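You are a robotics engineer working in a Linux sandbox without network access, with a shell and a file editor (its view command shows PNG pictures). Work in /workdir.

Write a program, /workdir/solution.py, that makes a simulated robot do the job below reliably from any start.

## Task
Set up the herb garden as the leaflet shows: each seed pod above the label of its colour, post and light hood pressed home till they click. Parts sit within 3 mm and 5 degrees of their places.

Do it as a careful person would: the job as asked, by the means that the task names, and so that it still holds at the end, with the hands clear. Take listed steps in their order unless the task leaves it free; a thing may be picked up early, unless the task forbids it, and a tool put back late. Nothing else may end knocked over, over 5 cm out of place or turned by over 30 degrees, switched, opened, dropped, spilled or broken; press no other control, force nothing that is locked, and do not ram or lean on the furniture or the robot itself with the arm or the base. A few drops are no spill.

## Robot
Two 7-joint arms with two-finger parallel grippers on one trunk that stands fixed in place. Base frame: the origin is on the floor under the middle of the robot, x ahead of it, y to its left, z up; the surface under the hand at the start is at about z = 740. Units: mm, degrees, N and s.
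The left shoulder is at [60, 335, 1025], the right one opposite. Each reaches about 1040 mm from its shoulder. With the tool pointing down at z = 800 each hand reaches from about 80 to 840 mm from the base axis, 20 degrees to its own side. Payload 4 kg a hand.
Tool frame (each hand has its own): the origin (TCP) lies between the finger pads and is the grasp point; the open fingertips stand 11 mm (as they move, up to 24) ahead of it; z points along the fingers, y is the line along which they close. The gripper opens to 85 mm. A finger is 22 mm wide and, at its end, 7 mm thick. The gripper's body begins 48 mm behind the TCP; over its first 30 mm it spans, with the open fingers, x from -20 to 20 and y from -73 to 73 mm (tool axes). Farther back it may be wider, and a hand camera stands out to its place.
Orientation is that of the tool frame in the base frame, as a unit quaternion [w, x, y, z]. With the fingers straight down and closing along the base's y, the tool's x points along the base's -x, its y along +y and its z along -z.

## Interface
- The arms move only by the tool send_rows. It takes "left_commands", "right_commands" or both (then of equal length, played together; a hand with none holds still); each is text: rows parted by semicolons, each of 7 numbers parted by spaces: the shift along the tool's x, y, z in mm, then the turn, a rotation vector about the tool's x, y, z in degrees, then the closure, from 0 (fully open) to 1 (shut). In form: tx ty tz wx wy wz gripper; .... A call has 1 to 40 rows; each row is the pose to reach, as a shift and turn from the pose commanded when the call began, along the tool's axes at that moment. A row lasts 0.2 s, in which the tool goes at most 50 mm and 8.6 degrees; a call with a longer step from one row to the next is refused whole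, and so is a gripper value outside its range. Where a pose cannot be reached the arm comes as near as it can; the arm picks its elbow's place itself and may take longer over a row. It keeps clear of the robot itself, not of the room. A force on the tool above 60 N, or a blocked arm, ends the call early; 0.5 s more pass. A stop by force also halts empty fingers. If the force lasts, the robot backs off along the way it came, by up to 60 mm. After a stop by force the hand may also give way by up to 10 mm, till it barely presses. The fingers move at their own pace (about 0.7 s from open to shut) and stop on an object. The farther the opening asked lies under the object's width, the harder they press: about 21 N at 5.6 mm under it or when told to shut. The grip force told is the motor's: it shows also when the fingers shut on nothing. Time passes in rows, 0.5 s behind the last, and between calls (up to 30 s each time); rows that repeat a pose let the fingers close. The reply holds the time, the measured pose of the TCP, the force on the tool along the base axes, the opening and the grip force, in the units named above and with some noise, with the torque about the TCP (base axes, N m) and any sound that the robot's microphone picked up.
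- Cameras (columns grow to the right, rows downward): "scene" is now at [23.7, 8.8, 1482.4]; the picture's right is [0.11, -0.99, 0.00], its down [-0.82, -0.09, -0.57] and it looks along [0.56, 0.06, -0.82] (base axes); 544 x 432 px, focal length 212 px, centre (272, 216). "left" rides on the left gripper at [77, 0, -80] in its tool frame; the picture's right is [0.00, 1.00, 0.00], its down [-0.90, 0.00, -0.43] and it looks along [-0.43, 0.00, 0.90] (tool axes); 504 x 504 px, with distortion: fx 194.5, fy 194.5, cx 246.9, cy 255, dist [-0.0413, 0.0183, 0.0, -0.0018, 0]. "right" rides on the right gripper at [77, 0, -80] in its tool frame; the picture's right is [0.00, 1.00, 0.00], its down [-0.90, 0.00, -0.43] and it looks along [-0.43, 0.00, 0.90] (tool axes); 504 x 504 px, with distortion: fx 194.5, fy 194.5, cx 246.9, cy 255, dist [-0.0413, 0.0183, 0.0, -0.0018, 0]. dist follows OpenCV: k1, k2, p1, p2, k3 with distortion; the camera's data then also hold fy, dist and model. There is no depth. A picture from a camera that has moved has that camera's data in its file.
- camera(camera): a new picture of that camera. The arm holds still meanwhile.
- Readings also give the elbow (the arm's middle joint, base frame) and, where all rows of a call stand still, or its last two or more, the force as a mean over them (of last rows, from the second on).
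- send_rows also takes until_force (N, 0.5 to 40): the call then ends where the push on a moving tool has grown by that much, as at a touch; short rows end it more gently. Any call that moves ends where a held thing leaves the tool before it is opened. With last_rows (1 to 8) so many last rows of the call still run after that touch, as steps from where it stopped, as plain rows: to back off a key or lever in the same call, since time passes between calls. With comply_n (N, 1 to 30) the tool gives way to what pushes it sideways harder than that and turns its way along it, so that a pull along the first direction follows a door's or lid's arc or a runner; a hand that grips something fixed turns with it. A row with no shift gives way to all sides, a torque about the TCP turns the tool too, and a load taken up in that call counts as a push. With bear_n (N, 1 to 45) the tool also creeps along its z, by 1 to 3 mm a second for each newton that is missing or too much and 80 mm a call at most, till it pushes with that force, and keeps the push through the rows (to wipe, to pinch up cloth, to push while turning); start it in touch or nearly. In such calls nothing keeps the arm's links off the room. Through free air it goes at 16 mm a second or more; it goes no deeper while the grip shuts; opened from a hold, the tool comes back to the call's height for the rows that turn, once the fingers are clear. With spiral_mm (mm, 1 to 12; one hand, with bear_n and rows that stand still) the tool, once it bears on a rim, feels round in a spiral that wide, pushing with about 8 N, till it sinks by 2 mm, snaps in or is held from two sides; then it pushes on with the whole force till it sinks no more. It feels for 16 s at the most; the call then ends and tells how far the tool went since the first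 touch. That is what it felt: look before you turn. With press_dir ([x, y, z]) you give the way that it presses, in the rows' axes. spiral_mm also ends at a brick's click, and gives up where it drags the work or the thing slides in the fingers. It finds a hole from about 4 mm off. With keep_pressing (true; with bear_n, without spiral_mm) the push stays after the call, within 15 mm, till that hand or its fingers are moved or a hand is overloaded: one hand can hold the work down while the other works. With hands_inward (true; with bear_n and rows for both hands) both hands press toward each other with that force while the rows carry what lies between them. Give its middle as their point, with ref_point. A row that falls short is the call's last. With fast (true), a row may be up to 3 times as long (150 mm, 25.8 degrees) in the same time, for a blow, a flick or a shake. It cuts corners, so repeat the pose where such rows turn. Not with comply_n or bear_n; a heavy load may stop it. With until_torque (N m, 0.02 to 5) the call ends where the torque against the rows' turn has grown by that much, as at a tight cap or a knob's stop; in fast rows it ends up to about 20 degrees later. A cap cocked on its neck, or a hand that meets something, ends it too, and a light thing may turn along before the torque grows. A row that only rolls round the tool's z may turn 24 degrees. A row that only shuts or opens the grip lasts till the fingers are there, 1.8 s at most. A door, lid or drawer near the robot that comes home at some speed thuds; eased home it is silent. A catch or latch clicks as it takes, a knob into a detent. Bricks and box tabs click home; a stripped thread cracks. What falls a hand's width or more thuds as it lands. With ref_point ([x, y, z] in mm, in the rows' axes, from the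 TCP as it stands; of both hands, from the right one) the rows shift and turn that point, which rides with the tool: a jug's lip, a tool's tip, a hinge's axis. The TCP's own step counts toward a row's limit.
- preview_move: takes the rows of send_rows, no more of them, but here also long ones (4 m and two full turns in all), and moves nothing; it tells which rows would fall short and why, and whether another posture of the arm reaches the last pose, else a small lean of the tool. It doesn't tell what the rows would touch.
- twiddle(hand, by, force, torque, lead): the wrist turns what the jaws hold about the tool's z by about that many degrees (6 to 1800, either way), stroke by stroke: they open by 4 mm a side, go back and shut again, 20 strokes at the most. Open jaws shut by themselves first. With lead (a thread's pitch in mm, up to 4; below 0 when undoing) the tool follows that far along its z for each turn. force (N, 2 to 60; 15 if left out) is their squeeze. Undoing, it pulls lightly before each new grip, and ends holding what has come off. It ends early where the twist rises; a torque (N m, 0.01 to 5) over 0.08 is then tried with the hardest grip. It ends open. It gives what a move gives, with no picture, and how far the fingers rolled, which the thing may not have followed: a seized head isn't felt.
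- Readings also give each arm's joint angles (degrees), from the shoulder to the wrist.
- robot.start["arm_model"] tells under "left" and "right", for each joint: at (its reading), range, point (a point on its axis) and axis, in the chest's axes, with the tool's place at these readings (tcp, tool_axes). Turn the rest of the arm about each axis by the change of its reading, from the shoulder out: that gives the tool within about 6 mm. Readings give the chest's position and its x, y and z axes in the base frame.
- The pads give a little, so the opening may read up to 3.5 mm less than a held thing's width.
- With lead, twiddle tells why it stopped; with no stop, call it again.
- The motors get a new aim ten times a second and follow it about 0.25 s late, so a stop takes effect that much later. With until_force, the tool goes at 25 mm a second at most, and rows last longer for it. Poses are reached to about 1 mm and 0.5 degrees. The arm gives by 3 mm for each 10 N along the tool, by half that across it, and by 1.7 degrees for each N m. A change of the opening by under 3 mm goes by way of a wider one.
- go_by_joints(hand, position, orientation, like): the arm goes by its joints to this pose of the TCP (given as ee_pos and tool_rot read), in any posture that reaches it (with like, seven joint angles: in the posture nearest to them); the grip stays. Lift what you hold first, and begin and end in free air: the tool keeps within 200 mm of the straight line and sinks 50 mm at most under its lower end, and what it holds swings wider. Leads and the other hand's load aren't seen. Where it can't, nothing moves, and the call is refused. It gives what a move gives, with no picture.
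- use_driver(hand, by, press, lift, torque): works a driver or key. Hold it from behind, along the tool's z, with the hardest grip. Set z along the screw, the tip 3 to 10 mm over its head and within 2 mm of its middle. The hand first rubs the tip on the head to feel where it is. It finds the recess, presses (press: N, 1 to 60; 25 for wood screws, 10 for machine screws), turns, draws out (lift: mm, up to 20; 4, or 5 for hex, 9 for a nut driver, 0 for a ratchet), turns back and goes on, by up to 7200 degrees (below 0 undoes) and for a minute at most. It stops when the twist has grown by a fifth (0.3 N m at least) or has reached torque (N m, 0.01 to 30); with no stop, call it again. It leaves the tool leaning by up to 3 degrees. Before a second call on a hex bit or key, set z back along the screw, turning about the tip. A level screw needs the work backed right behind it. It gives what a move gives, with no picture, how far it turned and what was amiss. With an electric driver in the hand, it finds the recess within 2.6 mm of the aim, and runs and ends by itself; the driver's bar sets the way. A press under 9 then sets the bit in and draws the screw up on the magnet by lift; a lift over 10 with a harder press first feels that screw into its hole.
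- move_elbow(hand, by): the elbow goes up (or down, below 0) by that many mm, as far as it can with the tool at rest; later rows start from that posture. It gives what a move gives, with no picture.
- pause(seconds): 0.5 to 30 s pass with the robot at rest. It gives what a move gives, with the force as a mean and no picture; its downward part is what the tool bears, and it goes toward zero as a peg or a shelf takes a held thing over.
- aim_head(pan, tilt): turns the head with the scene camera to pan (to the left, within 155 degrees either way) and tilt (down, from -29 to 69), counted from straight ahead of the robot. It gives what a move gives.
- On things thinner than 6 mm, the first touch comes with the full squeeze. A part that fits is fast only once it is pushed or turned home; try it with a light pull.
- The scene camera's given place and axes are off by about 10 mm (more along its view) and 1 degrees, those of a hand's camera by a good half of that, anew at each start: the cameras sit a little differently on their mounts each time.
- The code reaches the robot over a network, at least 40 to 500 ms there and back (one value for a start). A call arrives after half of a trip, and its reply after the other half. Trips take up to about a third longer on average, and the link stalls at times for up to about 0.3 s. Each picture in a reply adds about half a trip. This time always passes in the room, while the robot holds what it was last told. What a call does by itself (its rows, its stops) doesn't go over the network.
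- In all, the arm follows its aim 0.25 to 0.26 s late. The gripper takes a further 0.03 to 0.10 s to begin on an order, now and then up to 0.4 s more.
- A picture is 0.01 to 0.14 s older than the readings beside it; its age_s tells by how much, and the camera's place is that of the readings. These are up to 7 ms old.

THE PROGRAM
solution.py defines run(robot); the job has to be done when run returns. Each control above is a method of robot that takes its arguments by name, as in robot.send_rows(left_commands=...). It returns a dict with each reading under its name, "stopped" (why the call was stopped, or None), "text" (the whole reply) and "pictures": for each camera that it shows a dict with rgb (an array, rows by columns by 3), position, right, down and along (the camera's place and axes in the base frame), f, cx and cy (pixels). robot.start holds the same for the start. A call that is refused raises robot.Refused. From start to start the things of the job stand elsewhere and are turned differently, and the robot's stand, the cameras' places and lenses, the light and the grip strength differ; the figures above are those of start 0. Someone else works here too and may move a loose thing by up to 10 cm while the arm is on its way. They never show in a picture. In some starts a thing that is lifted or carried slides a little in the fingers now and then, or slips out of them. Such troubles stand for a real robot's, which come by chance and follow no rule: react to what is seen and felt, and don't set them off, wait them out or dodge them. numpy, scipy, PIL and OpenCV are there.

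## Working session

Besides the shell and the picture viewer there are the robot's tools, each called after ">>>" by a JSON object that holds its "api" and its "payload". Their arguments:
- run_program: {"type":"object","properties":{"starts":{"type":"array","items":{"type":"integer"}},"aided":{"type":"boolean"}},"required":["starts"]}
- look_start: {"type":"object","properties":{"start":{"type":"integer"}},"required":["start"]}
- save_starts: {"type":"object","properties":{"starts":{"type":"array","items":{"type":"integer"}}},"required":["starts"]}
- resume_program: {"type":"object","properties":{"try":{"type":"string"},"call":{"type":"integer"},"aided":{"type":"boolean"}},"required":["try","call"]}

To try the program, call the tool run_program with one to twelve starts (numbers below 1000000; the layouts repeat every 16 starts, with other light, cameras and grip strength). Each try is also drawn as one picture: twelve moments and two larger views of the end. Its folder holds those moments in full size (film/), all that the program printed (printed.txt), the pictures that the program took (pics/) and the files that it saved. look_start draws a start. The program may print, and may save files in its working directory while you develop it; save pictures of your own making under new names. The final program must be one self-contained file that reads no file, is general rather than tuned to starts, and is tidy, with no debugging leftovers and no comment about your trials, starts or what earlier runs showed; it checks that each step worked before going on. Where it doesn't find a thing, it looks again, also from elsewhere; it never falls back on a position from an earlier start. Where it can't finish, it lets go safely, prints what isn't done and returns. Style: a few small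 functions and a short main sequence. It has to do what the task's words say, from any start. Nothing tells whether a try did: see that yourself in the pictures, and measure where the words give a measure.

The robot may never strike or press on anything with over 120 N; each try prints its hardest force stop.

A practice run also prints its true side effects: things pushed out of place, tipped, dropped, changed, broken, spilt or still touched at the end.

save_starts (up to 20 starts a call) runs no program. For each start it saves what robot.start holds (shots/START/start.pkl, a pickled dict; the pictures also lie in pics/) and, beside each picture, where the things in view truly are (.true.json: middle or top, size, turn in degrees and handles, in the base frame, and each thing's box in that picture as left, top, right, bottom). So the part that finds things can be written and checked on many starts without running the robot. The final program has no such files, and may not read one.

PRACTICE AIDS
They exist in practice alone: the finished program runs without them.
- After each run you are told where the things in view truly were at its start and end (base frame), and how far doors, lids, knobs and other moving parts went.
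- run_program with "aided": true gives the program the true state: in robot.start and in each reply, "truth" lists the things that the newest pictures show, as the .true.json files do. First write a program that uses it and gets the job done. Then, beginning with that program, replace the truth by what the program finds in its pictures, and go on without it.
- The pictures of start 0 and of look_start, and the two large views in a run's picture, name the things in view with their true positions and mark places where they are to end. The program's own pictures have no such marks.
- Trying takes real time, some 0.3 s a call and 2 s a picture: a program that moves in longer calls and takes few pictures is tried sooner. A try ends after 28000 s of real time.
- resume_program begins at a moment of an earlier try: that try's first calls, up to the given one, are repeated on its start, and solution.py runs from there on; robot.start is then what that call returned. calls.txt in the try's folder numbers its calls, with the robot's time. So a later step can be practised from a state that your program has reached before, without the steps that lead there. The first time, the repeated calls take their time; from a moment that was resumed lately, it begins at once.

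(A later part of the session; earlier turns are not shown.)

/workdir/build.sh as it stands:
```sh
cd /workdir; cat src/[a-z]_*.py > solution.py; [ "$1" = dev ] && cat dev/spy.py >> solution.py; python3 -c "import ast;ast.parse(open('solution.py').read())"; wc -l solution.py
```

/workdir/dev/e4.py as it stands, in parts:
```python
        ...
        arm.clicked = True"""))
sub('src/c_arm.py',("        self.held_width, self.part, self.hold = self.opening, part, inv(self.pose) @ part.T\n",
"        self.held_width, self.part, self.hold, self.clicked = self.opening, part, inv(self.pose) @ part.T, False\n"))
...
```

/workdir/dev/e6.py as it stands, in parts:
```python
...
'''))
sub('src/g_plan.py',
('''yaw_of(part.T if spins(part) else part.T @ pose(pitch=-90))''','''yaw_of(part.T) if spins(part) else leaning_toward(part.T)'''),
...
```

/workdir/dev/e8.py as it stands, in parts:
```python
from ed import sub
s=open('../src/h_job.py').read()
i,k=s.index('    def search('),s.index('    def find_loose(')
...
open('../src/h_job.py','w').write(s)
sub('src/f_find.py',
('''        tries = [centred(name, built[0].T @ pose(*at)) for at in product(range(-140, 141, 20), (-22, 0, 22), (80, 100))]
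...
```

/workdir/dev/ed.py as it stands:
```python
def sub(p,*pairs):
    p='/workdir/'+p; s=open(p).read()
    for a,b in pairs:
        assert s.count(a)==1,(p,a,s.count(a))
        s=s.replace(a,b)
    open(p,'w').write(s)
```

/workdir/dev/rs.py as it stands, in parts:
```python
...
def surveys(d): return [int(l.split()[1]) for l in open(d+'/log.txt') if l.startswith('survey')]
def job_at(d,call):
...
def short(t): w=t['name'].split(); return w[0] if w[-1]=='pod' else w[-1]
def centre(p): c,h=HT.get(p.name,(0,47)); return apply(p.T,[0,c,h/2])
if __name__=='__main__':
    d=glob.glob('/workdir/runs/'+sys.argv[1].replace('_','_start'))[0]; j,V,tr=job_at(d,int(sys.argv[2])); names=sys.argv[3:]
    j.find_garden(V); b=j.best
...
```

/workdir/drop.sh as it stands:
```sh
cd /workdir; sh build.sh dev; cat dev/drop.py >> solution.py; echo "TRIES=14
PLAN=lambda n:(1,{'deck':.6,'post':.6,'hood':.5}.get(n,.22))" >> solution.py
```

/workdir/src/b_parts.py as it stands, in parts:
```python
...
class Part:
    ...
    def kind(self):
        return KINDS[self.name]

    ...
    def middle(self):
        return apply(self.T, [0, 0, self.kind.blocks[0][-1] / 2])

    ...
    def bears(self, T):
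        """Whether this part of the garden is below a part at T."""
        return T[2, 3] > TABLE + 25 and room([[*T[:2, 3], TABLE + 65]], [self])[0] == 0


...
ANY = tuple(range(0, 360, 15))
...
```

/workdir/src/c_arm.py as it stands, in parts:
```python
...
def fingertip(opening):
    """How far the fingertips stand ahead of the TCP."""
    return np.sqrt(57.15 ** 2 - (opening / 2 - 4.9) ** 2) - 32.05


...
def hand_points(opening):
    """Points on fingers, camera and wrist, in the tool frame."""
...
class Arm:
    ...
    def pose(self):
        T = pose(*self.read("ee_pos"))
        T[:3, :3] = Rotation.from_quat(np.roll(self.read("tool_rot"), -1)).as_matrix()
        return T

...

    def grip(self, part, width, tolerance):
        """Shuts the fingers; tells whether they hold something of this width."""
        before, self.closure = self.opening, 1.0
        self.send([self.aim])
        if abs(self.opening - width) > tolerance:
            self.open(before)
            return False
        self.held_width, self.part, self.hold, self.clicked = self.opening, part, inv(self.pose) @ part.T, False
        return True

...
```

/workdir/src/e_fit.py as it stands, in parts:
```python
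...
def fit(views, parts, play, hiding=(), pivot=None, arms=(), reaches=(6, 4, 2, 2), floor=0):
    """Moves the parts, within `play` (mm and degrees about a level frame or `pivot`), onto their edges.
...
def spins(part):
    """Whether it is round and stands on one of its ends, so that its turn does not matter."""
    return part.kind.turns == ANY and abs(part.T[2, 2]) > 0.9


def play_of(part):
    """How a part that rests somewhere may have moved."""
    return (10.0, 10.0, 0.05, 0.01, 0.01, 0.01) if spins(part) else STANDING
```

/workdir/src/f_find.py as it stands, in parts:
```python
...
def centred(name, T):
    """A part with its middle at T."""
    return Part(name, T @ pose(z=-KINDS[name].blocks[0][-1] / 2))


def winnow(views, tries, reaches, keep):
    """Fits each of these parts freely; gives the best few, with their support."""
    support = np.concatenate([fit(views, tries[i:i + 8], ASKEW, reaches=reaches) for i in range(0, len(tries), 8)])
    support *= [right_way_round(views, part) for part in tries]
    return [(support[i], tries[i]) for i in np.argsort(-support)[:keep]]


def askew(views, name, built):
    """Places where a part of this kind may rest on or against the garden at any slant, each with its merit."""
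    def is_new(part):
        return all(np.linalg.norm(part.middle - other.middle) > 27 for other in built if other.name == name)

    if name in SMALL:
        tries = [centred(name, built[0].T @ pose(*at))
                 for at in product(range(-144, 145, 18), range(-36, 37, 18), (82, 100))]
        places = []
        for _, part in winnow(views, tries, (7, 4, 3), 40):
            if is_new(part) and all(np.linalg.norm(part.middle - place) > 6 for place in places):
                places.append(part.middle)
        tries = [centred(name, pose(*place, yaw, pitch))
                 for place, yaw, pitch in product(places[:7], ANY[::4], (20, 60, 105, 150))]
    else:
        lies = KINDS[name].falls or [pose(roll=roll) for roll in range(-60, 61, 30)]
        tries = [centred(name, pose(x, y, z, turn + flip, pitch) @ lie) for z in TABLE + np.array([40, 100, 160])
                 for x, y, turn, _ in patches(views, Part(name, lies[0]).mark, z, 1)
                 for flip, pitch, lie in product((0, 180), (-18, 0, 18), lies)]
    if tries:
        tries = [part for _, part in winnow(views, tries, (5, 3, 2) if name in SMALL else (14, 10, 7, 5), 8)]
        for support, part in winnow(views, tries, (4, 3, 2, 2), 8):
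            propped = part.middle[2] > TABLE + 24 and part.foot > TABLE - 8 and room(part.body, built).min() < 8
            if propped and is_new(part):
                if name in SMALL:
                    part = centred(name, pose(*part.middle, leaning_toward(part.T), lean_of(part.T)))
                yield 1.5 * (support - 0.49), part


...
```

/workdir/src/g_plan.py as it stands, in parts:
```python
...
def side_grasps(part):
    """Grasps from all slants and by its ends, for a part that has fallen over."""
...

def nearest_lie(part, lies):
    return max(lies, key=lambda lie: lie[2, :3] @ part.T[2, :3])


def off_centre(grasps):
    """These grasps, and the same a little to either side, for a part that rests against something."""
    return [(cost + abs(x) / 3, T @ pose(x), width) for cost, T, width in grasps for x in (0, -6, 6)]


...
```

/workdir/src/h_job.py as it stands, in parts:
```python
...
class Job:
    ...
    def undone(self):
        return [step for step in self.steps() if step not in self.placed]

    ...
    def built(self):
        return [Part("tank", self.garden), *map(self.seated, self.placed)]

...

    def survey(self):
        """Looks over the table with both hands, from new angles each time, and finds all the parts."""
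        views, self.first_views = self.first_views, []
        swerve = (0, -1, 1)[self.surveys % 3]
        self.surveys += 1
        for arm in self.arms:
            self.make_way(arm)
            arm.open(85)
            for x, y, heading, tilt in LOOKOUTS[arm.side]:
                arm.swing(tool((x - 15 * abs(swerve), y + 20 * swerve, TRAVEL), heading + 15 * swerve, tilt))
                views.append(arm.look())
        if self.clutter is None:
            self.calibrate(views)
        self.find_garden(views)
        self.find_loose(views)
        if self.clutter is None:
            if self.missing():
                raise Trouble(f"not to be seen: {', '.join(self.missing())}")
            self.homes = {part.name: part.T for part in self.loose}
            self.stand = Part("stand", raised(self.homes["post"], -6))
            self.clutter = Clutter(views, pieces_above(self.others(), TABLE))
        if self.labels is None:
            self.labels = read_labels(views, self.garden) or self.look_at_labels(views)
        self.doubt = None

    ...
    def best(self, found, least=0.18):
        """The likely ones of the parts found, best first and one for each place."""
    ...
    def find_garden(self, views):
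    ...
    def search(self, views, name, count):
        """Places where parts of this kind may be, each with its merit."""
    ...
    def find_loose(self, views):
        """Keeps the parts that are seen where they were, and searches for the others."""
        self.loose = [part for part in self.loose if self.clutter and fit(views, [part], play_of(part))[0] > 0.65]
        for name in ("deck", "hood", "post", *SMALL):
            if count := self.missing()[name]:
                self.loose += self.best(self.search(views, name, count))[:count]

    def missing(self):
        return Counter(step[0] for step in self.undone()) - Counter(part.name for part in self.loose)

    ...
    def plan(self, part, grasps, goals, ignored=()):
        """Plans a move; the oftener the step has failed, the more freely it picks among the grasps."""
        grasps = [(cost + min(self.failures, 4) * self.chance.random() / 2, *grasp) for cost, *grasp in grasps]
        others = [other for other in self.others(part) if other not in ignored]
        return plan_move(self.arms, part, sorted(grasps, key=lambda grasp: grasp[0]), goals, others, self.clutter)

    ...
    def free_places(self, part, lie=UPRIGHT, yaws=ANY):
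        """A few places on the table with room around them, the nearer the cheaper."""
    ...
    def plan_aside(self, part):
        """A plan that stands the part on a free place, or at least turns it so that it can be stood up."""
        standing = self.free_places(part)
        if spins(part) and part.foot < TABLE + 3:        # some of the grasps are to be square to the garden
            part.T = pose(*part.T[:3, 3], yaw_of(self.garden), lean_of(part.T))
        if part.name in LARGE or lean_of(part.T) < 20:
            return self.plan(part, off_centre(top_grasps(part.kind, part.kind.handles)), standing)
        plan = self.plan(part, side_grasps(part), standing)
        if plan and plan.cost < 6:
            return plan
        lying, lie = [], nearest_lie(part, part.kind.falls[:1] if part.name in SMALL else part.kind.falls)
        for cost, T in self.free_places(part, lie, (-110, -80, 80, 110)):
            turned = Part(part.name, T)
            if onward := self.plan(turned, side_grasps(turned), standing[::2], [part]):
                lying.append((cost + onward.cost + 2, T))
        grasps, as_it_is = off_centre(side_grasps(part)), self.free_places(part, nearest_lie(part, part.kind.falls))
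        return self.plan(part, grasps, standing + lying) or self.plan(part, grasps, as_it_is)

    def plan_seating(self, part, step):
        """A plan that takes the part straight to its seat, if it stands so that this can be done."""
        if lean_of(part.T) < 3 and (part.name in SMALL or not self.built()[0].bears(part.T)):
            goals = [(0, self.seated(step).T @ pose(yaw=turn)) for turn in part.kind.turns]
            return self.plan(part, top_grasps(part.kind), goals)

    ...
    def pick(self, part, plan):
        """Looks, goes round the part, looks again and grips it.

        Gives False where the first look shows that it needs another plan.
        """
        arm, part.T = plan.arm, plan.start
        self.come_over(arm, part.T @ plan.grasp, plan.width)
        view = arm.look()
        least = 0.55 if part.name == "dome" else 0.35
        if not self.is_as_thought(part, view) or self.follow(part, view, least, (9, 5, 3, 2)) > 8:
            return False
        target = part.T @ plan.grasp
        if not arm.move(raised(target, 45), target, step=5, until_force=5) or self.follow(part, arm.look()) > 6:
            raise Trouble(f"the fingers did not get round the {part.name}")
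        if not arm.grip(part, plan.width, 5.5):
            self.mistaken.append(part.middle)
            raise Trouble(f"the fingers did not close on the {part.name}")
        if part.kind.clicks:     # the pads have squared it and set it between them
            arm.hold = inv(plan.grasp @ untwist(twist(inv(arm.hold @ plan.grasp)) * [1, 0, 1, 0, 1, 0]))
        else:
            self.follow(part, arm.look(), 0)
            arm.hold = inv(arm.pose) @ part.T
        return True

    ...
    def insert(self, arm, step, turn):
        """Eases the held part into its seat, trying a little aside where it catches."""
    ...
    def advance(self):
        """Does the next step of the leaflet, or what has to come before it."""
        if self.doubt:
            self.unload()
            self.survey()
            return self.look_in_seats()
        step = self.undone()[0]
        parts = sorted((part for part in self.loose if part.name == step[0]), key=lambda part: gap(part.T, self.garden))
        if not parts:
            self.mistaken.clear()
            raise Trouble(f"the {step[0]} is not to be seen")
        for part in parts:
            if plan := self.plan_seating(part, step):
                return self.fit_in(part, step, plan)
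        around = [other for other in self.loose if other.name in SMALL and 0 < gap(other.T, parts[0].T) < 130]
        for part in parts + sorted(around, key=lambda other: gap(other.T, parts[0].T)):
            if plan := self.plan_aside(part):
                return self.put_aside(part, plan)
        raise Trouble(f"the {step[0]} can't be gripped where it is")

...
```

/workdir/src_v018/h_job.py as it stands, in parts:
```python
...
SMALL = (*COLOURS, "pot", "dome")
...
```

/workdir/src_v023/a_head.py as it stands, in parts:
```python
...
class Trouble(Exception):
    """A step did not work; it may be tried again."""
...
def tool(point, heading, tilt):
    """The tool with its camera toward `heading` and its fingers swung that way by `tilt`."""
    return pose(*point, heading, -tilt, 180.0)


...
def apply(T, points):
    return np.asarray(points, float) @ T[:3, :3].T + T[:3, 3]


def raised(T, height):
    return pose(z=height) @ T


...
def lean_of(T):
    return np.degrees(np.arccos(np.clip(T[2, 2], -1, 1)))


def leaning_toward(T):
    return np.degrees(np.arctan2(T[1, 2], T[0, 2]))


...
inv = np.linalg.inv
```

View /workdir/dev/a.png

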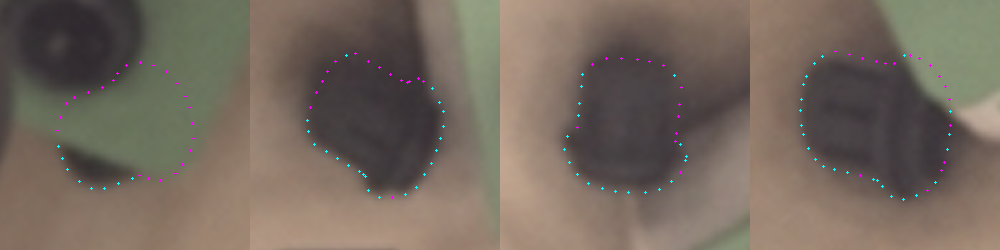

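```bash
cd /workdir; cat > /tmp/e1.py <<'EOF'
import sys; sys.path.insert(0,'/workdir/dev')
from ed import sub
sub('src/f_find.py',
('''def askew(''','''def slants(name, place):
    return [centred(name, pose(*place, yaw, pitch)) for yaw, pitch in product(ANY[::4], (20, 60, 105, 150))]


def unspun(part):
    """A round part as it lies, with its turn about its own axis taken out."""
    return centred(part.name, pose(*part.middle, leaning_toward(part.T), lean_of(part.T)))


def best_slant(views, part):
    """A small part as it was found or, if that shows clearly better, at another slant."""
    tries = [other for _, other in winnow(views, slants(part.name, part.middle), (5, 3, 2), 4)]
    (support, rival), = winnow(views, tries, (4, 3, 2, 2), 1)
    return unspun(rival) if support > fit(views, [part], play_of(part))[0] + 0.06 else part


def askew('''),
('''        tries = [centred(name, built[0].T @ pose(*at))
                 for at in product(range(-144, 145, 18), range(-36, 37, 18), (82, 100))]
''','''        spots = [*product(range(-144, 145, 18), range(-36, 37, 18)), *product((-9, 9), (54, 72))]
        tries = [centred(name, built[0].T @ pose(*spot, z)) for spot in spots for z in (82, 100)]
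'''),
('''        tries = [centred(name, pose(*place, yaw, pitch))
                 for place, yaw, pitch in product(places[:7], ANY[::4], (20, 60, 105, 150))]
''','''        tries = [part for place in places[:7] for part in slants(name, place)]
'''),
('''                if name in SMALL:
                    part = centred(name, pose(*part.middle, leaning_toward(part.T), lean_of(part.T)))
                yield 1.5 * (support - 0.49), part
''','''                yield 1.5 * (support - 0.49), unspun(part) if name in SMALL else part
'''))
sub('src/h_job.py',
('''                self.loose += self.best(self.search(views, name, count))[:count]
''','''                self.loose += [best_slant(views, part) if name in SMALL and self.is_on_garden(part) else part
                               for part in self.best(self.search(views, name, count))[:count]]
'''),
('''    def survey(self):''','''    def is_on_garden(self, part):
        return self.built()[0].bears(part.T)

    def survey(self):'''),
('''(part.name in SMALL or not self.built()[0].bears(part.T))''','''(part.name in SMALL or not self.is_on_garden(part))'''),
('''            raise Trouble(f"the {step[0]} is not to be seen")
''','''            raise Trouble(f"the {step[0]} is not to be seen")
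        parts = [part for part in parts if self.is_on_garden(part)] or parts       # it would be in the way
'''),
('''        grasps, as_it_is = off_centre(side_grasps(part)), self.free_places(part, nearest_lie(part, part.kind.falls))
        return self.plan(part, grasps, standing + lying) or self.plan(part, grasps, as_it_is)
''','''        as_it_lies = self.free_places(part, nearest_lie(part, part.kind.falls))
        return (self.plan(part, off_centre(side_grasps(part)), standing + lying)
                or self.plan(part, off_centre(rough_grasps(part)), as_it_lies))
'''),
('''        if not arm.grip(part, plan.width, 5.5):
''','''        slimmest = plan.width if lean_of(part.T) < 20 else min(plan.width, 2 * part.kind.blocks[0][3]) - 3
        if not arm.grip(part, slimmest - 5.5, plan.width + 5.5):
'''))
sub('src/c_arm.py',
('''    def grip(self, part, width, tolerance):
        """Shuts the fingers; tells whether they hold something of this width."""''','''    def grip(self, part, least, most):
        """Shuts the fingers; tells whether they hold something of a width between these."""'''),
('if abs(self.opening - width) > tolerance:','if not least < self.opening < most:'))
sub('src/g_plan.py',
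('''def nearest_lie(''','''def rough_grasps(part):
    """Grasps from above in any heading, good enough to move a fallen part as it lies."""
    for heading, tilt in product((0,) if spins(part) else ANY, (0, 15, -15, 30)):
        T = tool(part.middle, heading, tilt)
        across = apply(inv(T), np.vstack(part.pieces))[:, 1]
        if (width := round(np.ptp(across))) < 70:
            T = T @ pose(0, across.max() - width / 2, 7 - fingertip(width))
            lift = max(part.floor + 2 - apply(T, hand_points(width))[:, 2].min(), 0)
            if lift < 10:
                yield abs(tilt) / 30 + width / 20, inv(part.T) @ raised(T, lift), width


def nearest_lie('''))
EOF
python3 /tmp/e1.py; cd dev; cat > t51.py <<'EOF'
from rs import *
for key in sys.argv[1:]:
    d,c=key.split(':'); d=glob.glob('/workdir/runs/'+d.replace('_','_start'))[0]; c=max(s for s in surveys(d) if s<=int(c)); t=time.time()
    j,V,tr=job_at(d,c); j.find_garden(V); name=j.undone()[0][0]
    T=[(t_['centre'],t_['tilt']) for t_ in tr if short(t_)==name and (t_['tilt']>2 or t_['centre'][2]>780) and all(np.linalg.norm(centre(b)-t_['centre'])>6 for b in j.built() if b.name==name)]
    j.find_loose(V); out=[]
    for p in [p for p in j.loose if p.name==name and (lean_of(p.T)>2 or p.foot>745)]:
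        pl=j.plan_seating(p,j.undone()[0]) or j.plan_aside(p)
        out.append((p.middle.round().tolist(),round(lean_of(p.T)),pl and (round(float(pl.cost),1),round(lean_of(pl.goal)),float(pl.width))))
    print(key,name,T[:2],'>',out,dict(j.missing()),round(time.time()-t),flush=True)
EOF
(python3 t51.py 027_154:71 027_154:150 027_154:387 027_158:144 027_158:377 024_122:87 023_121:564 & python3 t51.py 027_162:145 027_162:224 027_162:260 027_162:337 027_162:363 027_162:393 023_122:254 023_122:296; wait) 2>&1 | sed 's/\.0\b//g'
```

```text
027_154:71 pot [([546, 104, 825], 42)] > [([545, 103, 825], 41, (0.8, 0, 42))] {} 39
027_162:145 pot [([419, 32, 831], 26)] > [([419, 33, 829], 24, (0.8, 0, 42))] {} 41
027_154:150 pot [([542, 104, 826], 49)] > [([541, 103, 825], 48, (0.9, 0, 42))] {} 27
027_162:224 pot [([419, 27, 828], 55)] > [([420, 27, 828], 56, (2.1, 0, 42))] {} 25
027_162:260 pot [([419, 27, 828], 55)] > [([420, 27, 828], 57, (2.1, 0, 42))] {} 28
027_154:387 pot [([542, 102, 826], 53)] > [([541, 101, 826], 52, (0.9, 0, 42))] {} 32
027_162:337 pot [([420, 28, 828], 55)] > [([420, 28, 827], 56, (2.1, 0, 42))] {} 25
027_158:144 pot [([508, 173, 834], 0)] > [([509, 174, 834], 0, (0, 0, 41))] {} 23
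027_162:363 pot [([420, 28, 828], 55)] > [([420, 28, 827], 55, (2.1, 0, 42))] {} 27
027_158:377 pot [([515, 262, 759], 83)] > [([517, 263, 760], 83, (4.2, 83, 48))] {} 41
027_162:393 pot [([420, 28, 828], 55)] > [([420, 28, 827], 51, (2, 0, 42))] {} 21
024_122:87 pot [([505, 132, 834], 0)] > [([507, 132, 835], 1, (0.1, 0, 41))] {} 28
023_122:254 dome [([520, -12, 832], 11)] > [([521, -12, 832], 11, (0.9, 0, 42))] {} 32
023_122:296 dome [([506, 26, 833], 0)] > [([507, 25, 834], 1, (1, 0, 42))] {} 30
023_121:564 dome [([627, -83, 758], 180)] > [([625, -85, 758], 180, (10.1, 180, 43))] {} 53
```

```bash
cd /workdir; sh drop.sh; sed -i "s/^PLAN=.*/PLAN=lambda n:(1,{'deck':.6,'post':.6,'hood':.5}.get(n,.22))/" solution.py; grep -c "def rough_grasps\|def best_slant" solution.py
```

```text
1418 solution.py
2
```

>>> {"api": "run_program", "payload": {"starts": [154,158,162,164,165,166,167,168,169,170,171,172], "aided": true}}

```text
start 154: the program ran to its end; ended at 849 s after 315 calls; force stops 0; side effects: none; picture: runs/028_start154/film.png
truly, at the start (base frame, mm): herb garden tank middle [486.0, 14.0, 775.0], turned -132.0 degrees; planting deck middle [711.0, 10.0, 755.0], turned -91.0 degrees; net pot middle [509.0, 252.0, 759.0], turned 101.0 degrees; green seed pod middle [649.0, 210.0, 763.0], turned 26.0 degrees; sprouting dome middle [718.0, -305.0, 758.0], turned 60.0 degrees; net pot middle [359.0, 276.0, 759.0], turned -38.0 degrees; blue seed pod middle [386.0, 212.0, 763.0], turned 44.0 degrees; sprouting dome middle [564.0, -249.0, 758.0], turned -72.0 degrees; net pot middle [725.0, 224.0, 759.0], turned -176.0 degrees; red seed pod middle [665.0, 279.0, 763.0], turned -164.0 degrees; sprouting dome middle [452.0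, -227.0, 758.0], turned 126.0 degrees; net pot middle [572.0, 210.0, 759.0], turned 167.0 degrees; yellow seed pod middle [805.0, 358.0, 763.0], turned -174.0 degrees; sprouting dome middle [568.0, -365.0, 758.0], turned 14.0 degrees; lamp post middle [686.0, -215.0, 831.0], turned -66.0 degrees; grow light hood middle [571.0, 452.0, 752.0], turned 48.0 degrees
truly, at the end (base frame, mm): herb garden tank middle [488.0, 16.0, 775.0], turned -132.0 degrees; planting deck middle [475.0, 28.0, 819.0], turned -132.0 degrees; net pot middle [506.0, 63.0, 806.0], turned 115.0 degrees; green seed pod middle [649.0, 211.0, 763.0], turned 27.0 degrees; sprouting dome middle [718.0, -305.0, 758.0], turned 60.0 degrees; net pot middle [443.0, -6.0, 806.0], turned -40.0 degrees; blue seed pod middle [386.0, 212.0, 763.0], turned 44.0 degrees; sprouting dome middle [564.0, -249.0, 758.0], turned -72.0 degrees; net pot middle [650.0, 176.0, 759.0], turned 133.0 degrees; red seed pod middle [666.0, 279.0, 763.0], turned -162.0 degrees; sprouting dome middle [452.0, -227.0, 758.0], turned 126.0 degrees; net pot middle [550.0, 111.0, 806.0], turned -163.0 degrees; yellow seed pod middle [805.0, 358.0, 763.0], turned -174.0 degrees; sprouting dome middle [568.0, -365.0, 758.0], turned 14.0 degrees; lamp post middle [686.0, -215.0, 831.0], turned -66.0 degrees; grow light hood middle [571.0, 452.0, 752.0], turned 48.0 degrees
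Not done: pot, green, blue, red, yellow, dome, dome, dome, dome, post, hood
Because the tries for this step are used up

start 158: the program ran to its end; ended at 1044 s after 437 calls; force stops 0; side effects: none; picture: runs/028_start158/film.png
truly, at the start (base frame, mm): herb garden tank middle [564.0, 83.0, 775.0], turned -89.0 degrees; planting deck middle [716.0, 65.0, 755.0], turned -92.0 degrees; net pot middle [768.0, 344.0, 759.0], turned 112.0 degrees; green seed pod middle [434.0, 175.0, 763.0], turned 132.0 degrees; sprouting dome middle [455.0, -305.0, 758.0], turned -62.0 degrees; net pot middle [368.0, 218.0, 759.0], turned 114.0 degrees; blue seed pod middle [834.0, 392.0, 763.0], turned 175.0 degrees; sprouting dome middle [365.0, -4.0, 758.0], turned 125.0 degrees; net pot middle [548.0, 317.0, 759.0], turned 57.0 degrees; red seed pod middle [680.0, 314.0, 763.0], turned -153.0 degrees; sprouting dome middle [634.0, -161.0, 758.0], turned 21.0 degrees; net pot middle [434.0, 93.0, 759.0], turned -120.0 degrees; yellow seed pod middle [849.0, 309.0, 763.0], turned 135.0 degrees; sprouting dome middle [757.0, -213.0, 758.0], turned -57.0 degrees; lamp post middle [659.0, -258.0, 831.0], turned -118.0 degrees; grow light hood middle [595.0, 494.0, 752.0], turned -153.0 degrees
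truly, at the end (base frame, mm): herb garden tank middle [563.0, 87.0, 775.0], turned -89.0 degrees; planting deck middle [545.0, 87.0, 819.0], turned -89.0 degrees; net pot middle [545.0, 41.0, 806.0], turned 97.0 degrees; green seed pod middle [543.0, 200.0, 814.0], turned 82.0 degrees; sprouting dome middle [546.0, -24.0, 836.0], turned -31.0 degrees; net pot middle [546.0, -24.0, 806.0], turned 73.0 degrees; blue seed pod middle [543.0, 134.0, 814.0], turned -71.0 degrees; sprouting dome middle [543.0, 199.0, 836.0], turned 123.0 degrees; net pot middle [543.0, 134.0, 806.0], turned 32.0 degrees; red seed pod middle [544.0, 40.0, 814.0], turned 177.0 degrees; sprouting dome middle [544.0, 134.0, 836.0], turned 101.0 degrees; net pot middle [543.0, 199.0, 806.0], turned -132.0 degrees; yellow seed pod middle [545.0, -24.0, 814.0], turned 77.0 degrees; sprouting dome middle [545.0, 40.0, 836.0], turned 3.0 degrees; lamp post middle [613.0, 87.0, 855.0], turned -90.0 degrees; grow light hood middle [576.0, 87.0, 936.0], turned -90.0 degrees

start 162: the program ran to its end; ended at 891 s after 338 calls; force stops 0; side effects: none; picture: runs/028_start162/film.png
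truly, at the start (base frame, mm): herb garden tank middle [403.0, -12.0, 775.0], turned -20.0 degrees; planting deck middle [723.0, 0.0, 755.0], turned -90.0 degrees; net pot middle [562.0, 155.0, 759.0], turned -65.0 degrees; green seed pod middle [622.0, 206.0, 763.0], turned -109.0 degrees; sprouting dome middle [719.0, -355.0, 758.0], turned 119.0 degrees; net pot middle [777.0, 295.0, 759.0], turned 70.0 degrees; blue seed pod middle [699.0, 212.0, 763.0], turned 135.0 degrees; sprouting dome middle [518.0, -172.0, 758.0], turned 11.0 degrees; net pot middle [415.0, 146.0, 759.0], turned -177.0 degrees; red seed pod middle [696.0, 267.0, 763.0], turned 74.0 degrees; sprouting dome middle [482.0, -287.0, 758.0], turned -50.0 degrees; net pot middle [579.0, 277.0, 759.0], turned -62.0 degrees; yellow seed pod middle [362.0, 266.0, 763.0], turned -53.0 degrees; sprouting dome middle [601.0, -300.0, 758.0], turned -72.0 degrees; lamp post middle [695.0, -203.0, 831.0], turned -97.0 degrees; grow light hood middle [562.0, 496.0, 752.0], turned 37.0 degrees
truly, at the end (base frame, mm): herb garden tank middle [403.0, -12.0, 775.0], turned -20.0 degrees; planting deck middle [397.0, -30.0, 819.0], turned -20.0 degrees; net pot middle [292.0, 8.0, 806.0], turned -86.0 degrees; green seed pod middle [622.0, 206.0, 763.0], turned -109.0 degrees; sprouting dome middle [719.0, -355.0, 758.0], turned 119.0 degrees; net pot middle [441.0, -45.0, 806.0], turned 63.0 degrees; blue seed pod middle [699.0, 212.0, 763.0], turned 135.0 degrees; sprouting dome middle [518.0, -172.0, 758.0], turned 11.0 degrees; net pot middle [332.0, 72.0, 759.0], turned -109.0 degrees; red seed pod middle [696.0, 267.0, 763.0], turned 74.0 degrees; sprouting dome middle [482.0, -287.0, 758.0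], turned -50.0 degrees; net pot middle [352.0, -14.0, 806.0], turned -80.0 degrees; yellow seed pod middle [362.0, 266.0, 763.0], turned -53.0 degrees; sprouting dome middle [601.0, -300.0, 758.0], turned -72.0 degrees; lamp post middle [695.0, -203.0, 831.0], turned -97.0 degrees; grow light hood middle [562.0, 496.0, 752.0], turned 37.0 degrees
Not done: pot, green, blue, red, yellow, dome, dome, dome, dome, post, hood
Because the tries for this step are used up

start 164: the program ran to its end; ended at 1073 s after 437 calls; force stops 0; side effects: none; picture: runs/028_start164/film.png
truly, at the start (base frame, mm): herb garden tank middle [430.0, 30.0, 775.0], turned -68.0 degrees; planting deck middle [718.0, 0.0, 755.0], turned -89.0 degrees; net pot middle [639.0, 251.0, 759.0], turned 27.0 degrees; green seed pod middle [723.0, 258.0, 763.0], turned -142.0 degrees; sprouting dome middle [482.0, -332.0, 758.0], turned 31.0 degrees; net pot middle [841.0, 287.0, 759.0], turned 71.0 degrees; blue seed pod middle [705.0, 310.0, 763.0], turned 53.0 degrees; sprouting dome middle [557.0, -213.0, 758.0], turned -86.0 degrees; net pot middle [520.0, 272.0, 759.0], turned 43.0 degrees; red seed pod middle [618.0, 9.0, 763.0], turned 45.0 degrees; sprouting dome middle [454.0, -207.0, 758.0], turned 143.0 degrees; net pot middle [425.0, 240.0, 759.0], turned 53.0 degrees; yellow seed pod middle [766.0, 348.0, 763.0], turned 71.0 degrees; sprouting dome middle [709.0, -307.0, 758.0], turned -166.0 degrees; lamp post middle [683.0, -222.0, 831.0], turned -113.0 degrees; grow light hood middle [572.0, 466.0, 752.0], turned -32.0 degrees
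truly, at the end (base frame, mm): herb garden tank middle [430.0, 30.0, 775.0], turned -68.0 degrees; planting deck middle [413.0, 24.0, 819.0], turned -68.0 degrees; net pot middle [395.0, 67.0, 806.0], turned 6.0 degrees; green seed pod middle [722.0, 257.0, 763.0], turned -142.0 degrees; sprouting dome middle [482.0, -332.0, 758.0], turned 31.0 degrees; net pot middle [520.0, 70.0, 759.0], turned 178.0 degrees; blue seed pod middle [705.0, 310.0, 763.0], turned 53.0 degrees; sprouting dome middle [557.0, -213.0, 758.0], turned -86.0 degrees; net pot middle [431.0, -20.0, 806.0], turned 65.0 degrees; red seed pod middle [618.0, 9.0, 763.0], turned 45.0 degrees; sprouting dome middle [454.0, -207.0, 758.0], turned 143.0 degrees; net pot middle [370.0, 127.0, 806.0], turned 32.0 degrees; yellow seed pod middle [766.0, 348.0, 763.0], turned 71.0 degrees; sprouting dome middle [709.0, -307.0, 758.0], turned -166.0 degrees; lamp post middle [683.0, -222.0, 831.0], turned -113.0 degrees; grow light hood middle [572.0, 466.0, 752.0], turned -32.0 degrees
Not done: pot, green, blue, red, yellow, dome, dome, dome, dome, post, hood
Because the tries for this step are used up

start 165: the program ran to its end; ended at 966 s after 426 calls; force stops 0; side effects: none; picture: runs/028_start165/film.png
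truly, at the start (base frame, mm): herb garden tank middle [573.0, -5.0, 775.0], turned -89.0 degrees; planting deck middle [723.0, 0.0, 755.0], turned -90.0 degrees; net pot middle [444.0, 106.0, 759.0], turned 19.0 degrees; green seed pod middle [543.0, 222.0, 763.0], turned 124.0 degrees; sprouting dome middle [408.0, -158.0, 758.0], turned -111.0 degrees; net pot middle [365.0, 208.0, 759.0], turned -3.0 degrees; blue seed pod middle [657.0, 213.0, 763.0], turned -52.0 degrees; sprouting dome middle [798.0, -353.0, 758.0], turned -33.0 degrees; net pot middle [418.0, 35.0, 759.0], turned 61.0 degrees; red seed pod middle [841.0, 251.0, 763.0], turned 109.0 degrees; sprouting dome middle [396.0, -33.0, 758.0], turned -13.0 degrees; net pot middle [719.0, 287.0, 759.0], turned -94.0 degrees; yellow seed pod middle [740.0, 193.0, 763.0], turned 174.0 degrees; sprouting dome middle [467.0, -253.0, 758.0], turned 50.0 degrees; lamp post middle [693.0, -227.0, 831.0], turned -109.0 degrees; grow light hood middle [682.0, 479.0, 752.0], turned 29.0 degrees
truly, at the end (base frame, mm): herb garden tank middle [573.0, -5.0, 775.0], turned -88.0 degrees; planting deck middle [555.0, -6.0, 819.0], turned -88.0 degrees; net pot middle [553.0, 41.0, 806.0], turned -23.0 degrees; green seed pod middle [551.0, 106.0, 814.0], turned 96.0 degrees; sprouting dome middle [554.0, 41.0, 836.0], turned -118.0 degrees; net pot middle [559.0, -118.0, 806.0], turned -147.0 degrees; blue seed pod middle [553.0, 42.0, 814.0], turned -80.0 degrees; sprouting dome middle [559.0, -117.0, 836.0], turned 56.0 degrees; net pot middle [552.0, 106.0, 806.0], turned 77.0 degrees; red seed pod middle [556.0, -52.0, 814.0], turned 48.0 degrees; sprouting dome middle [552.0, 106.0, 836.0], turned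 -12.0 degrees; net pot middle [556.0, -52.0, 806.0], turned -108.0 degrees; yellow seed pod middle [559.0, -117.0, 814.0], turned 157.0 degrees; sprouting dome middle [556.0, -53.0, 836.0], turned 70.0 degrees; lamp post middle [623.0, -4.0, 855.0], turned -89.0 degrees; grow light hood middle [586.0, -5.0, 936.0], turned -89.0 degrees

start 166: the program ran to its end; ended at 1114 s after 502 calls; force stops 0; side effects: none; picture: runs/028_start166/film.png
truly, at the start (base frame, mm): herb garden tank middle [568.0, -21.0, 775.0], turned -91.0 degrees; planting deck middle [735.0, 79.0, 755.0], turned -90.0 degrees; net pot middle [807.0, 295.0, 759.0], turned -162.0 degrees; green seed pod middle [552.0, 270.0, 763.0], turned 138.0 degrees; sprouting dome middle [814.0, -330.0, 758.0], turned 118.0 degrees; net pot middle [452.0, 149.0, 759.0], turned -82.0 degrees; blue seed pod middle [551.0, 191.0, 763.0], turned 5.0 degrees; sprouting dome middle [451.0, -197.0, 758.0], turned -177.0 degrees; net pot middle [441.0, 43.0, 759.0], turned -149.0 degrees; red seed pod middle [650.0, 224.0, 763.0], turned 16.0 degrees; sprouting dome middle [393.0, -331.0, 758.0], turned 31.0 degrees; net pot middle [611.0, 353.0, 759.0], turned 64.0 degrees; yellow seed pod middle [681.0, 306.0, 763.0], turned 83.0 degrees; sprouting dome middle [429.0, -110.0, 758.0], turned 128.0 degrees; lamp post middle [654.0, -233.0, 831.0], turned -74.0 degrees; grow light hood middle [603.0, 471.0, 752.0], turned 9.0 degrees
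truly, at the end (base frame, mm): herb garden tank middle [569.0, -21.0, 775.0], turned -91.0 degrees; planting deck middle [551.0, -21.0, 819.0], turned -91.0 degrees; net pot middle [551.0, -68.0, 806.0], turned 171.0 degrees; green seed pod middle [553.0, 91.0, 814.0], turned 52.0 degrees; sprouting dome middle [550.0, -132.0, 836.0], turned 119.0 degrees; net pot middle [550.0, -132.0, 806.0], turned 165.0 degrees; blue seed pod middle [551.0, 26.0, 814.0], turned 3.0 degrees; sprouting dome middle [552.0, 26.0, 836.0], turned 171.0 degrees; net pot middle [553.0, 91.0, 806.0], turned -151.0 degrees; red seed pod middle [551.0, -68.0, 814.0], turned -4.0 degrees; sprouting dome middle [550.0, -68.0, 836.0], turned 46.0 degrees; net pot middle [552.0, 26.0, 806.0], turned 28.0 degrees; yellow seed pod middle [550.0, -132.0, 814.0], turned 56.0 degrees; sprouting dome middle [553.0, 91.0, 836.0], turned 101.0 degrees; lamp post middle [619.0, -22.0, 855.0], turned -91.0 degrees; grow light hood middle [581.0, -21.0, 936.0], turned -91.0 degrees

start 167: the program ran to its end; ended at 990 s after 460 calls; force stops 0; side effects: none; picture: runs/028_start167/film.png
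truly, at the start (base frame, mm): herb garden tank middle [566.0, -50.0, 775.0], turned -90.0 degrees; planting deck middle [710.0, -41.0, 755.0], turned -89.0 degrees; net pot middle [449.0, 132.0, 759.0], turned 169.0 degrees; green seed pod middle [667.0, 169.0, 763.0], turned -52.0 degrees; sprouting dome middle [440.0, -178.0, 758.0], turned -130.0 degrees; net pot middle [742.0, 223.0, 759.0], turned -104.0 degrees; blue seed pod middle [665.0, 281.0, 763.0], turned 116.0 degrees; sprouting dome middle [416.0, -43.0, 758.0], turned -171.0 degrees; net pot middle [388.0, 27.0, 759.0], turned 77.0 degrees; red seed pod middle [759.0, 295.0, 763.0], turned -178.0 degrees; sprouting dome middle [650.0, -341.0, 758.0], turned -145.0 degrees; net pot middle [413.0, 227.0, 759.0], turned -125.0 degrees; yellow seed pod middle [565.0, 282.0, 763.0], turned -27.0 degrees; sprouting dome middle [421.0, -308.0, 758.0], turned 2.0 degrees; lamp post middle [779.0, -305.0, 831.0], turned -77.0 degrees; grow light hood middle [637.0, 400.0, 752.0], turned -8.0 degrees
truly, at the end (base frame, mm): herb garden tank middle [566.0, -49.0, 775.0], turned -90.0 degrees; planting deck middle [548.0, -48.0, 819.0], turned -90.0 degrees; net pot middle [548.0, -2.0, 806.0], turned 157.0 degrees; green seed pod middle [548.0, 65.0, 814.0], turned -70.0 degrees; sprouting dome middle [549.0, -2.0, 836.0], turned -78.0 degrees; net pot middle [548.0, -160.0, 806.0], turned -179.0 degrees; blue seed pod middle [548.0, -2.0, 814.0], turned 87.0 degrees; sprouting dome middle [548.0, 64.0, 836.0], turned 176.0 degrees; net pot middle [547.0, 64.0, 806.0], turned 81.0 degrees; red seed pod middle [549.0, -95.0, 814.0], turned 179.0 degrees; sprouting dome middle [548.0, -159.0, 836.0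], turned -116.0 degrees; net pot middle [549.0, -96.0, 806.0], turned -123.0 degrees; yellow seed pod middle [548.0, -160.0, 814.0], turned -48.0 degrees; sprouting dome middle [548.0, -95.0, 836.0], turned 23.0 degrees; lamp post middle [616.0, -49.0, 855.0], turned -90.0 degrees; grow light hood middle [579.0, -48.0, 936.0], turned -90.0 degrees

start 168: the program ran to its end; ended at 1111 s after 518 calls; force stops 0; side effects: none; picture: runs/028_start168/film.png
truly, at the start (base frame, mm): herb garden tank middle [512.0, 18.0, 775.0], turned 172.0 degrees; planting deck middle [768.0, -25.0, 755.0], turned -86.0 degrees; net pot middle [531.0, 259.0, 759.0], turned 173.0 degrees; green seed pod middle [725.0, 306.0, 763.0], turned 18.0 degrees; sprouting dome middle [549.0, -364.0, 758.0], turned 135.0 degrees; net pot middle [579.0, 194.0, 759.0], turned 153.0 degrees; blue seed pod middle [796.0, 164.0, 763.0], turned -81.0 degrees; sprouting dome middle [810.0, -274.0, 758.0], turned 2.0 degrees; net pot middle [660.0, 193.0, 759.0], turned -173.0 degrees; red seed pod middle [781.0, 311.0, 763.0], turned -47.0 degrees; sprouting dome middle [508.0, -138.0, 758.0], turned -168.0 degrees; net pot middle [662.0, 325.0, 759.0], turned 83.0 degrees; yellow seed pod middle [424.0, 258.0, 763.0], turned 123.0 degrees; sprouting dome middle [591.0, -180.0, 758.0], turned 48.0 degrees; lamp post middle [684.0, -262.0, 831.0], turned -65.0 degrees; grow light hood middle [685.0, 476.0, 752.0], turned 167.0 degrees
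truly, at the end (base frame, mm): herb garden tank middle [513.0, 18.0, 775.0], turned 172.0 degrees; planting deck middle [516.0, 37.0, 819.0], turned -8.0 degrees; net pot middle [469.0, 43.0, 806.0], turned 160.0 degrees; green seed pod middle [626.0, 21.0, 814.0], turned 11.0 degrees; sprouting dome middle [469.0, 43.0, 836.0], turned 142.0 degrees; net pot middle [626.0, 21.0, 806.0], turned 157.0 degrees; blue seed pod middle [562.0, 31.0, 814.0], turned -130.0 degrees; sprouting dome middle [406.0, 53.0, 836.0], turned 20.0 degrees; net pot middle [562.0, 30.0, 806.0], turned -178.0 degrees; red seed pod middle [469.0, 44.0, 814.0], turned -63.0 degrees; sprouting dome middle [626.0, 21.0, 836.0], turned -146.0 degrees; net pot middle [406.0, 52.0, 806.0], turned 67.0 degrees; yellow seed pod middle [406.0, 52.0, 814.0], turned 115.0 degrees; sprouting dome middle [562.0, 30.0, 836.0], turned 46.0 degrees; lamp post middle [506.0, -31.0, 855.0], turned 172.0 degrees; grow light hood middle [511.0, 6.0, 936.0], turned 172.0 degrees

start 169: the program ran to its end; ended at 1381 s after 595 calls; force stops 0; side effects: none; picture: runs/028_start169/film.png
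truly, at the start (base frame, mm): herb garden tank middle [566.0, 0.0, 775.0], turned -90.0 degrees; planting deck middle [717.0, 26.0, 755.0], turned 87.0 degrees; net pot middle [741.0, 285.0, 759.0], turned 115.0 degrees; green seed pod middle [544.0, 239.0, 763.0], turned -69.0 degrees; sprouting dome middle [713.0, -204.0, 758.0], turned 148.0 degrees; net pot middle [668.0, 301.0, 759.0], turned -115.0 degrees; blue seed pod middle [802.0, 241.0, 763.0], turned 41.0 degrees; sprouting dome middle [497.0, -261.0, 758.0], turned -29.0 degrees; net pot middle [426.0, 204.0, 759.0], turned 100.0 degrees; red seed pod middle [400.0, 273.0, 763.0], turned -79.0 degrees; sprouting dome middle [359.0, -17.0, 758.0], turned 128.0 degrees; net pot middle [386.0, 367.0, 759.0], turned 16.0 degrees; yellow seed pod middle [659.0, 230.0, 763.0], turned -163.0 degrees; sprouting dome middle [686.0, -317.0, 758.0], turned -143.0 degrees; lamp post middle [579.0, -313.0, 831.0], turned -89.0 degrees; grow light hood middle [643.0, 446.0, 752.0], turned -20.0 degrees
truly, at the end (base frame, mm): herb garden tank middle [568.0, 0.0, 775.0], turned -90.0 degrees; planting deck middle [550.0, 0.0, 819.0], turned 90.0 degrees; net pot middle [550.0, 47.0, 806.0], turned 81.0 degrees; green seed pod middle [551.0, 112.0, 814.0], turned -96.0 degrees; sprouting dome middle [549.0, -112.0, 836.0], turned 78.0 degrees; net pot middle [551.0, 111.0, 806.0], turned -98.0 degrees; blue seed pod middle [550.0, 46.0, 814.0], turned 55.0 degrees; sprouting dome middle [551.0, 46.0, 836.0], turned 14.0 degrees; net pot middle [550.0, -112.0, 806.0], turned -180.0 degrees; red seed pod middle [551.0, -47.0, 814.0], turned -110.0 degrees; sprouting dome middle [550.0, 112.0, 836.0], turned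 125.0 degrees; net pot middle [550.0, -48.0, 806.0], turned 32.0 degrees; yellow seed pod middle [550.0, -112.0, 814.0], turned -160.0 degrees; sprouting dome middle [550.0, -47.0, 836.0], turned -112.0 degrees; lamp post middle [618.0, 0.0, 855.0], turned -90.0 degrees; grow light hood middle [581.0, 0.0, 936.0], turned -90.0 degrees

start 170: the program ran to its end; ended at 557 s after 275 calls; force stops 0; side effects: none; picture: runs/028_start170/film.png
truly, at the start (base frame, mm): herb garden tank middle [486.0, 14.0, 775.0], turned -132.0 degrees; planting deck middle [711.0, 10.0, 755.0], turned -91.0 degrees; net pot middle [509.0, 252.0, 759.0], turned 101.0 degrees; green seed pod middle [649.0, 210.0, 763.0], turned 26.0 degrees; sprouting dome middle [718.0, -305.0, 758.0], turned 60.0 degrees; net pot middle [359.0, 276.0, 759.0], turned -38.0 degrees; blue seed pod middle [386.0, 212.0, 763.0], turned 44.0 degrees; sprouting dome middle [564.0, -249.0, 758.0], turned -72.0 degrees; net pot middle [725.0, 224.0, 759.0], turned -176.0 degrees; red seed pod middle [665.0, 279.0, 763.0], turned -164.0 degrees; sprouting dome middle [452.0, -227.0, 758.0], turned 126.0 degrees; net pot middle [572.0, 210.0, 759.0], turned 167.0 degrees; yellow seed pod middle [805.0, 358.0, 763.0], turned -174.0 degrees; sprouting dome middle [568.0, -365.0, 758.0], turned 14.0 degrees; lamp post middle [686.0, -215.0, 831.0], turned -66.0 degrees; grow light hood middle [571.0, 452.0, 752.0], turned 48.0 degrees
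truly, at the end (base frame, mm): herb garden tank middle [488.0, 13.0, 775.0], turned -132.0 degrees; planting deck middle [476.0, 25.0, 819.0], turned -132.0 degrees; net pot middle [507.0, 59.0, 806.0], turned 117.0 degrees; green seed pod middle [551.0, 106.0, 814.0], turned 45.0 degrees; sprouting dome middle [400.0, -57.0, 836.0], turned 46.0 degrees; net pot middle [444.0, -9.0, 806.0], turned -41.0 degrees; blue seed pod middle [507.0, 60.0, 814.0], turned 61.0 degrees; sprouting dome middle [507.0, 59.0, 836.0], turned -68.0 degrees; net pot middle [400.0, -57.0, 806.0], turned 153.0 degrees; red seed pod middle [444.0, -8.0, 814.0], turned -148.0 degrees; sprouting dome middle [551.0, 107.0, 836.0], turned 96.0 degrees; net pot middle [551.0, 107.0, 806.0], turned -163.0 degrees; yellow seed pod middle [401.0, -57.0, 814.0], turned 98.0 degrees; sprouting dome middle [443.0, -10.0, 836.0], turned 0.0 degrees; lamp post middle [525.0, -21.0, 855.0], turned -133.0 degrees; grow light hood middle [498.0, 5.0, 936.0], turned -133.0 degrees

start 171: the program ran to its end; ended at 985 s after 457 calls; force stops 0; side effects: none; picture: runs/028_start171/film.png
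truly, at the start (base frame, mm): herb garden tank middle [625.0, 33.0, 775.0], turned -89.0 degrees; planting deck middle [765.0, 26.0, 755.0], turned -89.0 degrees; net pot middle [446.0, 174.0, 759.0], turned -94.0 degrees; green seed pod middle [869.0, 386.0, 763.0], turned 136.0 degrees; sprouting dome middle [688.0, -218.0, 758.0], turned 102.0 degrees; net pot middle [617.0, 339.0, 759.0], turned -66.0 degrees; blue seed pod middle [771.0, 351.0, 763.0], turned -90.0 degrees; sprouting dome middle [480.0, -120.0, 758.0], turned -41.0 degrees; net pot middle [769.0, 291.0, 759.0], turned 87.0 degrees; red seed pod middle [397.0, 395.0, 763.0], turned 34.0 degrees; sprouting dome middle [465.0, 1.0, 758.0], turned 134.0 degrees; net pot middle [461.0, 80.0, 759.0], turned 109.0 degrees; yellow seed pod middle [504.0, 305.0, 763.0], turned -106.0 degrees; sprouting dome middle [392.0, -259.0, 758.0], turned 102.0 degrees; lamp post middle [770.0, -246.0, 831.0], turned -69.0 degrees; grow light hood middle [558.0, 542.0, 752.0], turned -14.0 degrees
truly, at the end (base frame, mm): herb garden tank middle [625.0, 37.0, 775.0], turned -89.0 degrees; planting deck middle [607.0, 37.0, 819.0], turned -89.0 degrees; net pot middle [606.0, 84.0, 806.0], turned -104.0 degrees; green seed pod middle [606.0, 149.0, 814.0], turned 80.0 degrees; sprouting dome middle [607.0, 85.0, 836.0], turned 134.0 degrees; net pot middle [608.0, -74.0, 806.0], turned -90.0 degrees; blue seed pod middle [607.0, 84.0, 814.0], turned -137.0 degrees; sprouting dome middle [607.0, 149.0, 836.0], turned -59.0 degrees; net pot middle [607.0, -10.0, 806.0], turned 43.0 degrees; red seed pod middle [608.0, -9.0, 814.0], turned 64.0 degrees; sprouting dome middle [607.0, -9.0, 836.0], turned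 -107.0 degrees; net pot middle [607.0, 149.0, 806.0], turned 107.0 degrees; yellow seed pod middle [609.0, -74.0, 814.0], turned -106.0 degrees; sprouting dome middle [608.0, -74.0, 836.0], turned 132.0 degrees; lamp post middle [674.0, 38.0, 855.0], turned -90.0 degrees; grow light hood middle [637.0, 37.0, 936.0], turned -90.0 degrees

start 172: the program ran to its end; ended at 1125 s after 530 calls; force stops 0; side effects: none; picture: runs/028_start172/film.png
truly, at the start (base frame, mm): herb garden tank middle [628.0, 36.0, 775.0], turned -87.0 degrees; planting deck middle [773.0, 50.0, 755.0], turned -90.0 degrees; net pot middle [437.0, 200.0, 759.0], turned -167.0 degrees; green seed pod middle [570.0, 349.0, 763.0], turned -176.0 degrees; sprouting dome middle [563.0, -187.0, 758.0], turned 24.0 degrees; net pot middle [503.0, 288.0, 759.0], turned 33.0 degrees; blue seed pod middle [742.0, 235.0, 763.0], turned 13.0 degrees; sprouting dome middle [409.0, -217.0, 758.0], turned 62.0 degrees; net pot middle [622.0, 246.0, 759.0], turned 81.0 degrees; red seed pod middle [497.0, 181.0, 763.0], turned -145.0 degrees; sprouting dome middle [467.0, 117.0, 758.0], turned 106.0 degrees; net pot middle [684.0, 250.0, 759.0], turned 94.0 degrees; yellow seed pod middle [792.0, 439.0, 763.0], turned 179.0 degrees; sprouting dome middle [483.0, 9.0, 758.0], turned -25.0 degrees; lamp post middle [777.0, -193.0, 831.0], turned -91.0 degrees; grow light hood middle [517.0, 517.0, 752.0], turned 6.0 degrees
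truly, at the end (base frame, mm): herb garden tank middle [617.0, 42.0, 775.0], turned -83.0 degrees; planting deck middle [598.0, 40.0, 819.0], turned -83.0 degrees; net pot middle [603.0, -7.0, 806.0], turned -104.0 degrees; green seed pod middle [585.0, 150.0, 814.0], turned 160.0 degrees; sprouting dome middle [604.0, -7.0, 836.0], turned 35.0 degrees; net pot middle [611.0, -72.0, 806.0], turned 36.0 degrees; blue seed pod middle [593.0, 85.0, 814.0], turned -41.0 degrees; sprouting dome middle [611.0, -71.0, 836.0], turned 84.0 degrees; net pot middle [585.0, 151.0, 806.0], turned 82.0 degrees; red seed pod middle [603.0, -7.0, 814.0], turned 147.0 degrees; sprouting dome middle [593.0, 86.0, 836.0], turned 97.0 degrees; net pot middle [593.0, 86.0, 806.0], turned 26.0 degrees; yellow seed pod middle [611.0, -71.0, 814.0], turned 138.0 degrees; sprouting dome middle [584.0, 151.0, 836.0], turned -7.0 degrees; lamp post middle [666.0, 47.0, 855.0], turned -83.0 degrees; grow light hood middle [629.0, 43.0, 936.0], turned -83.0 degrees
```

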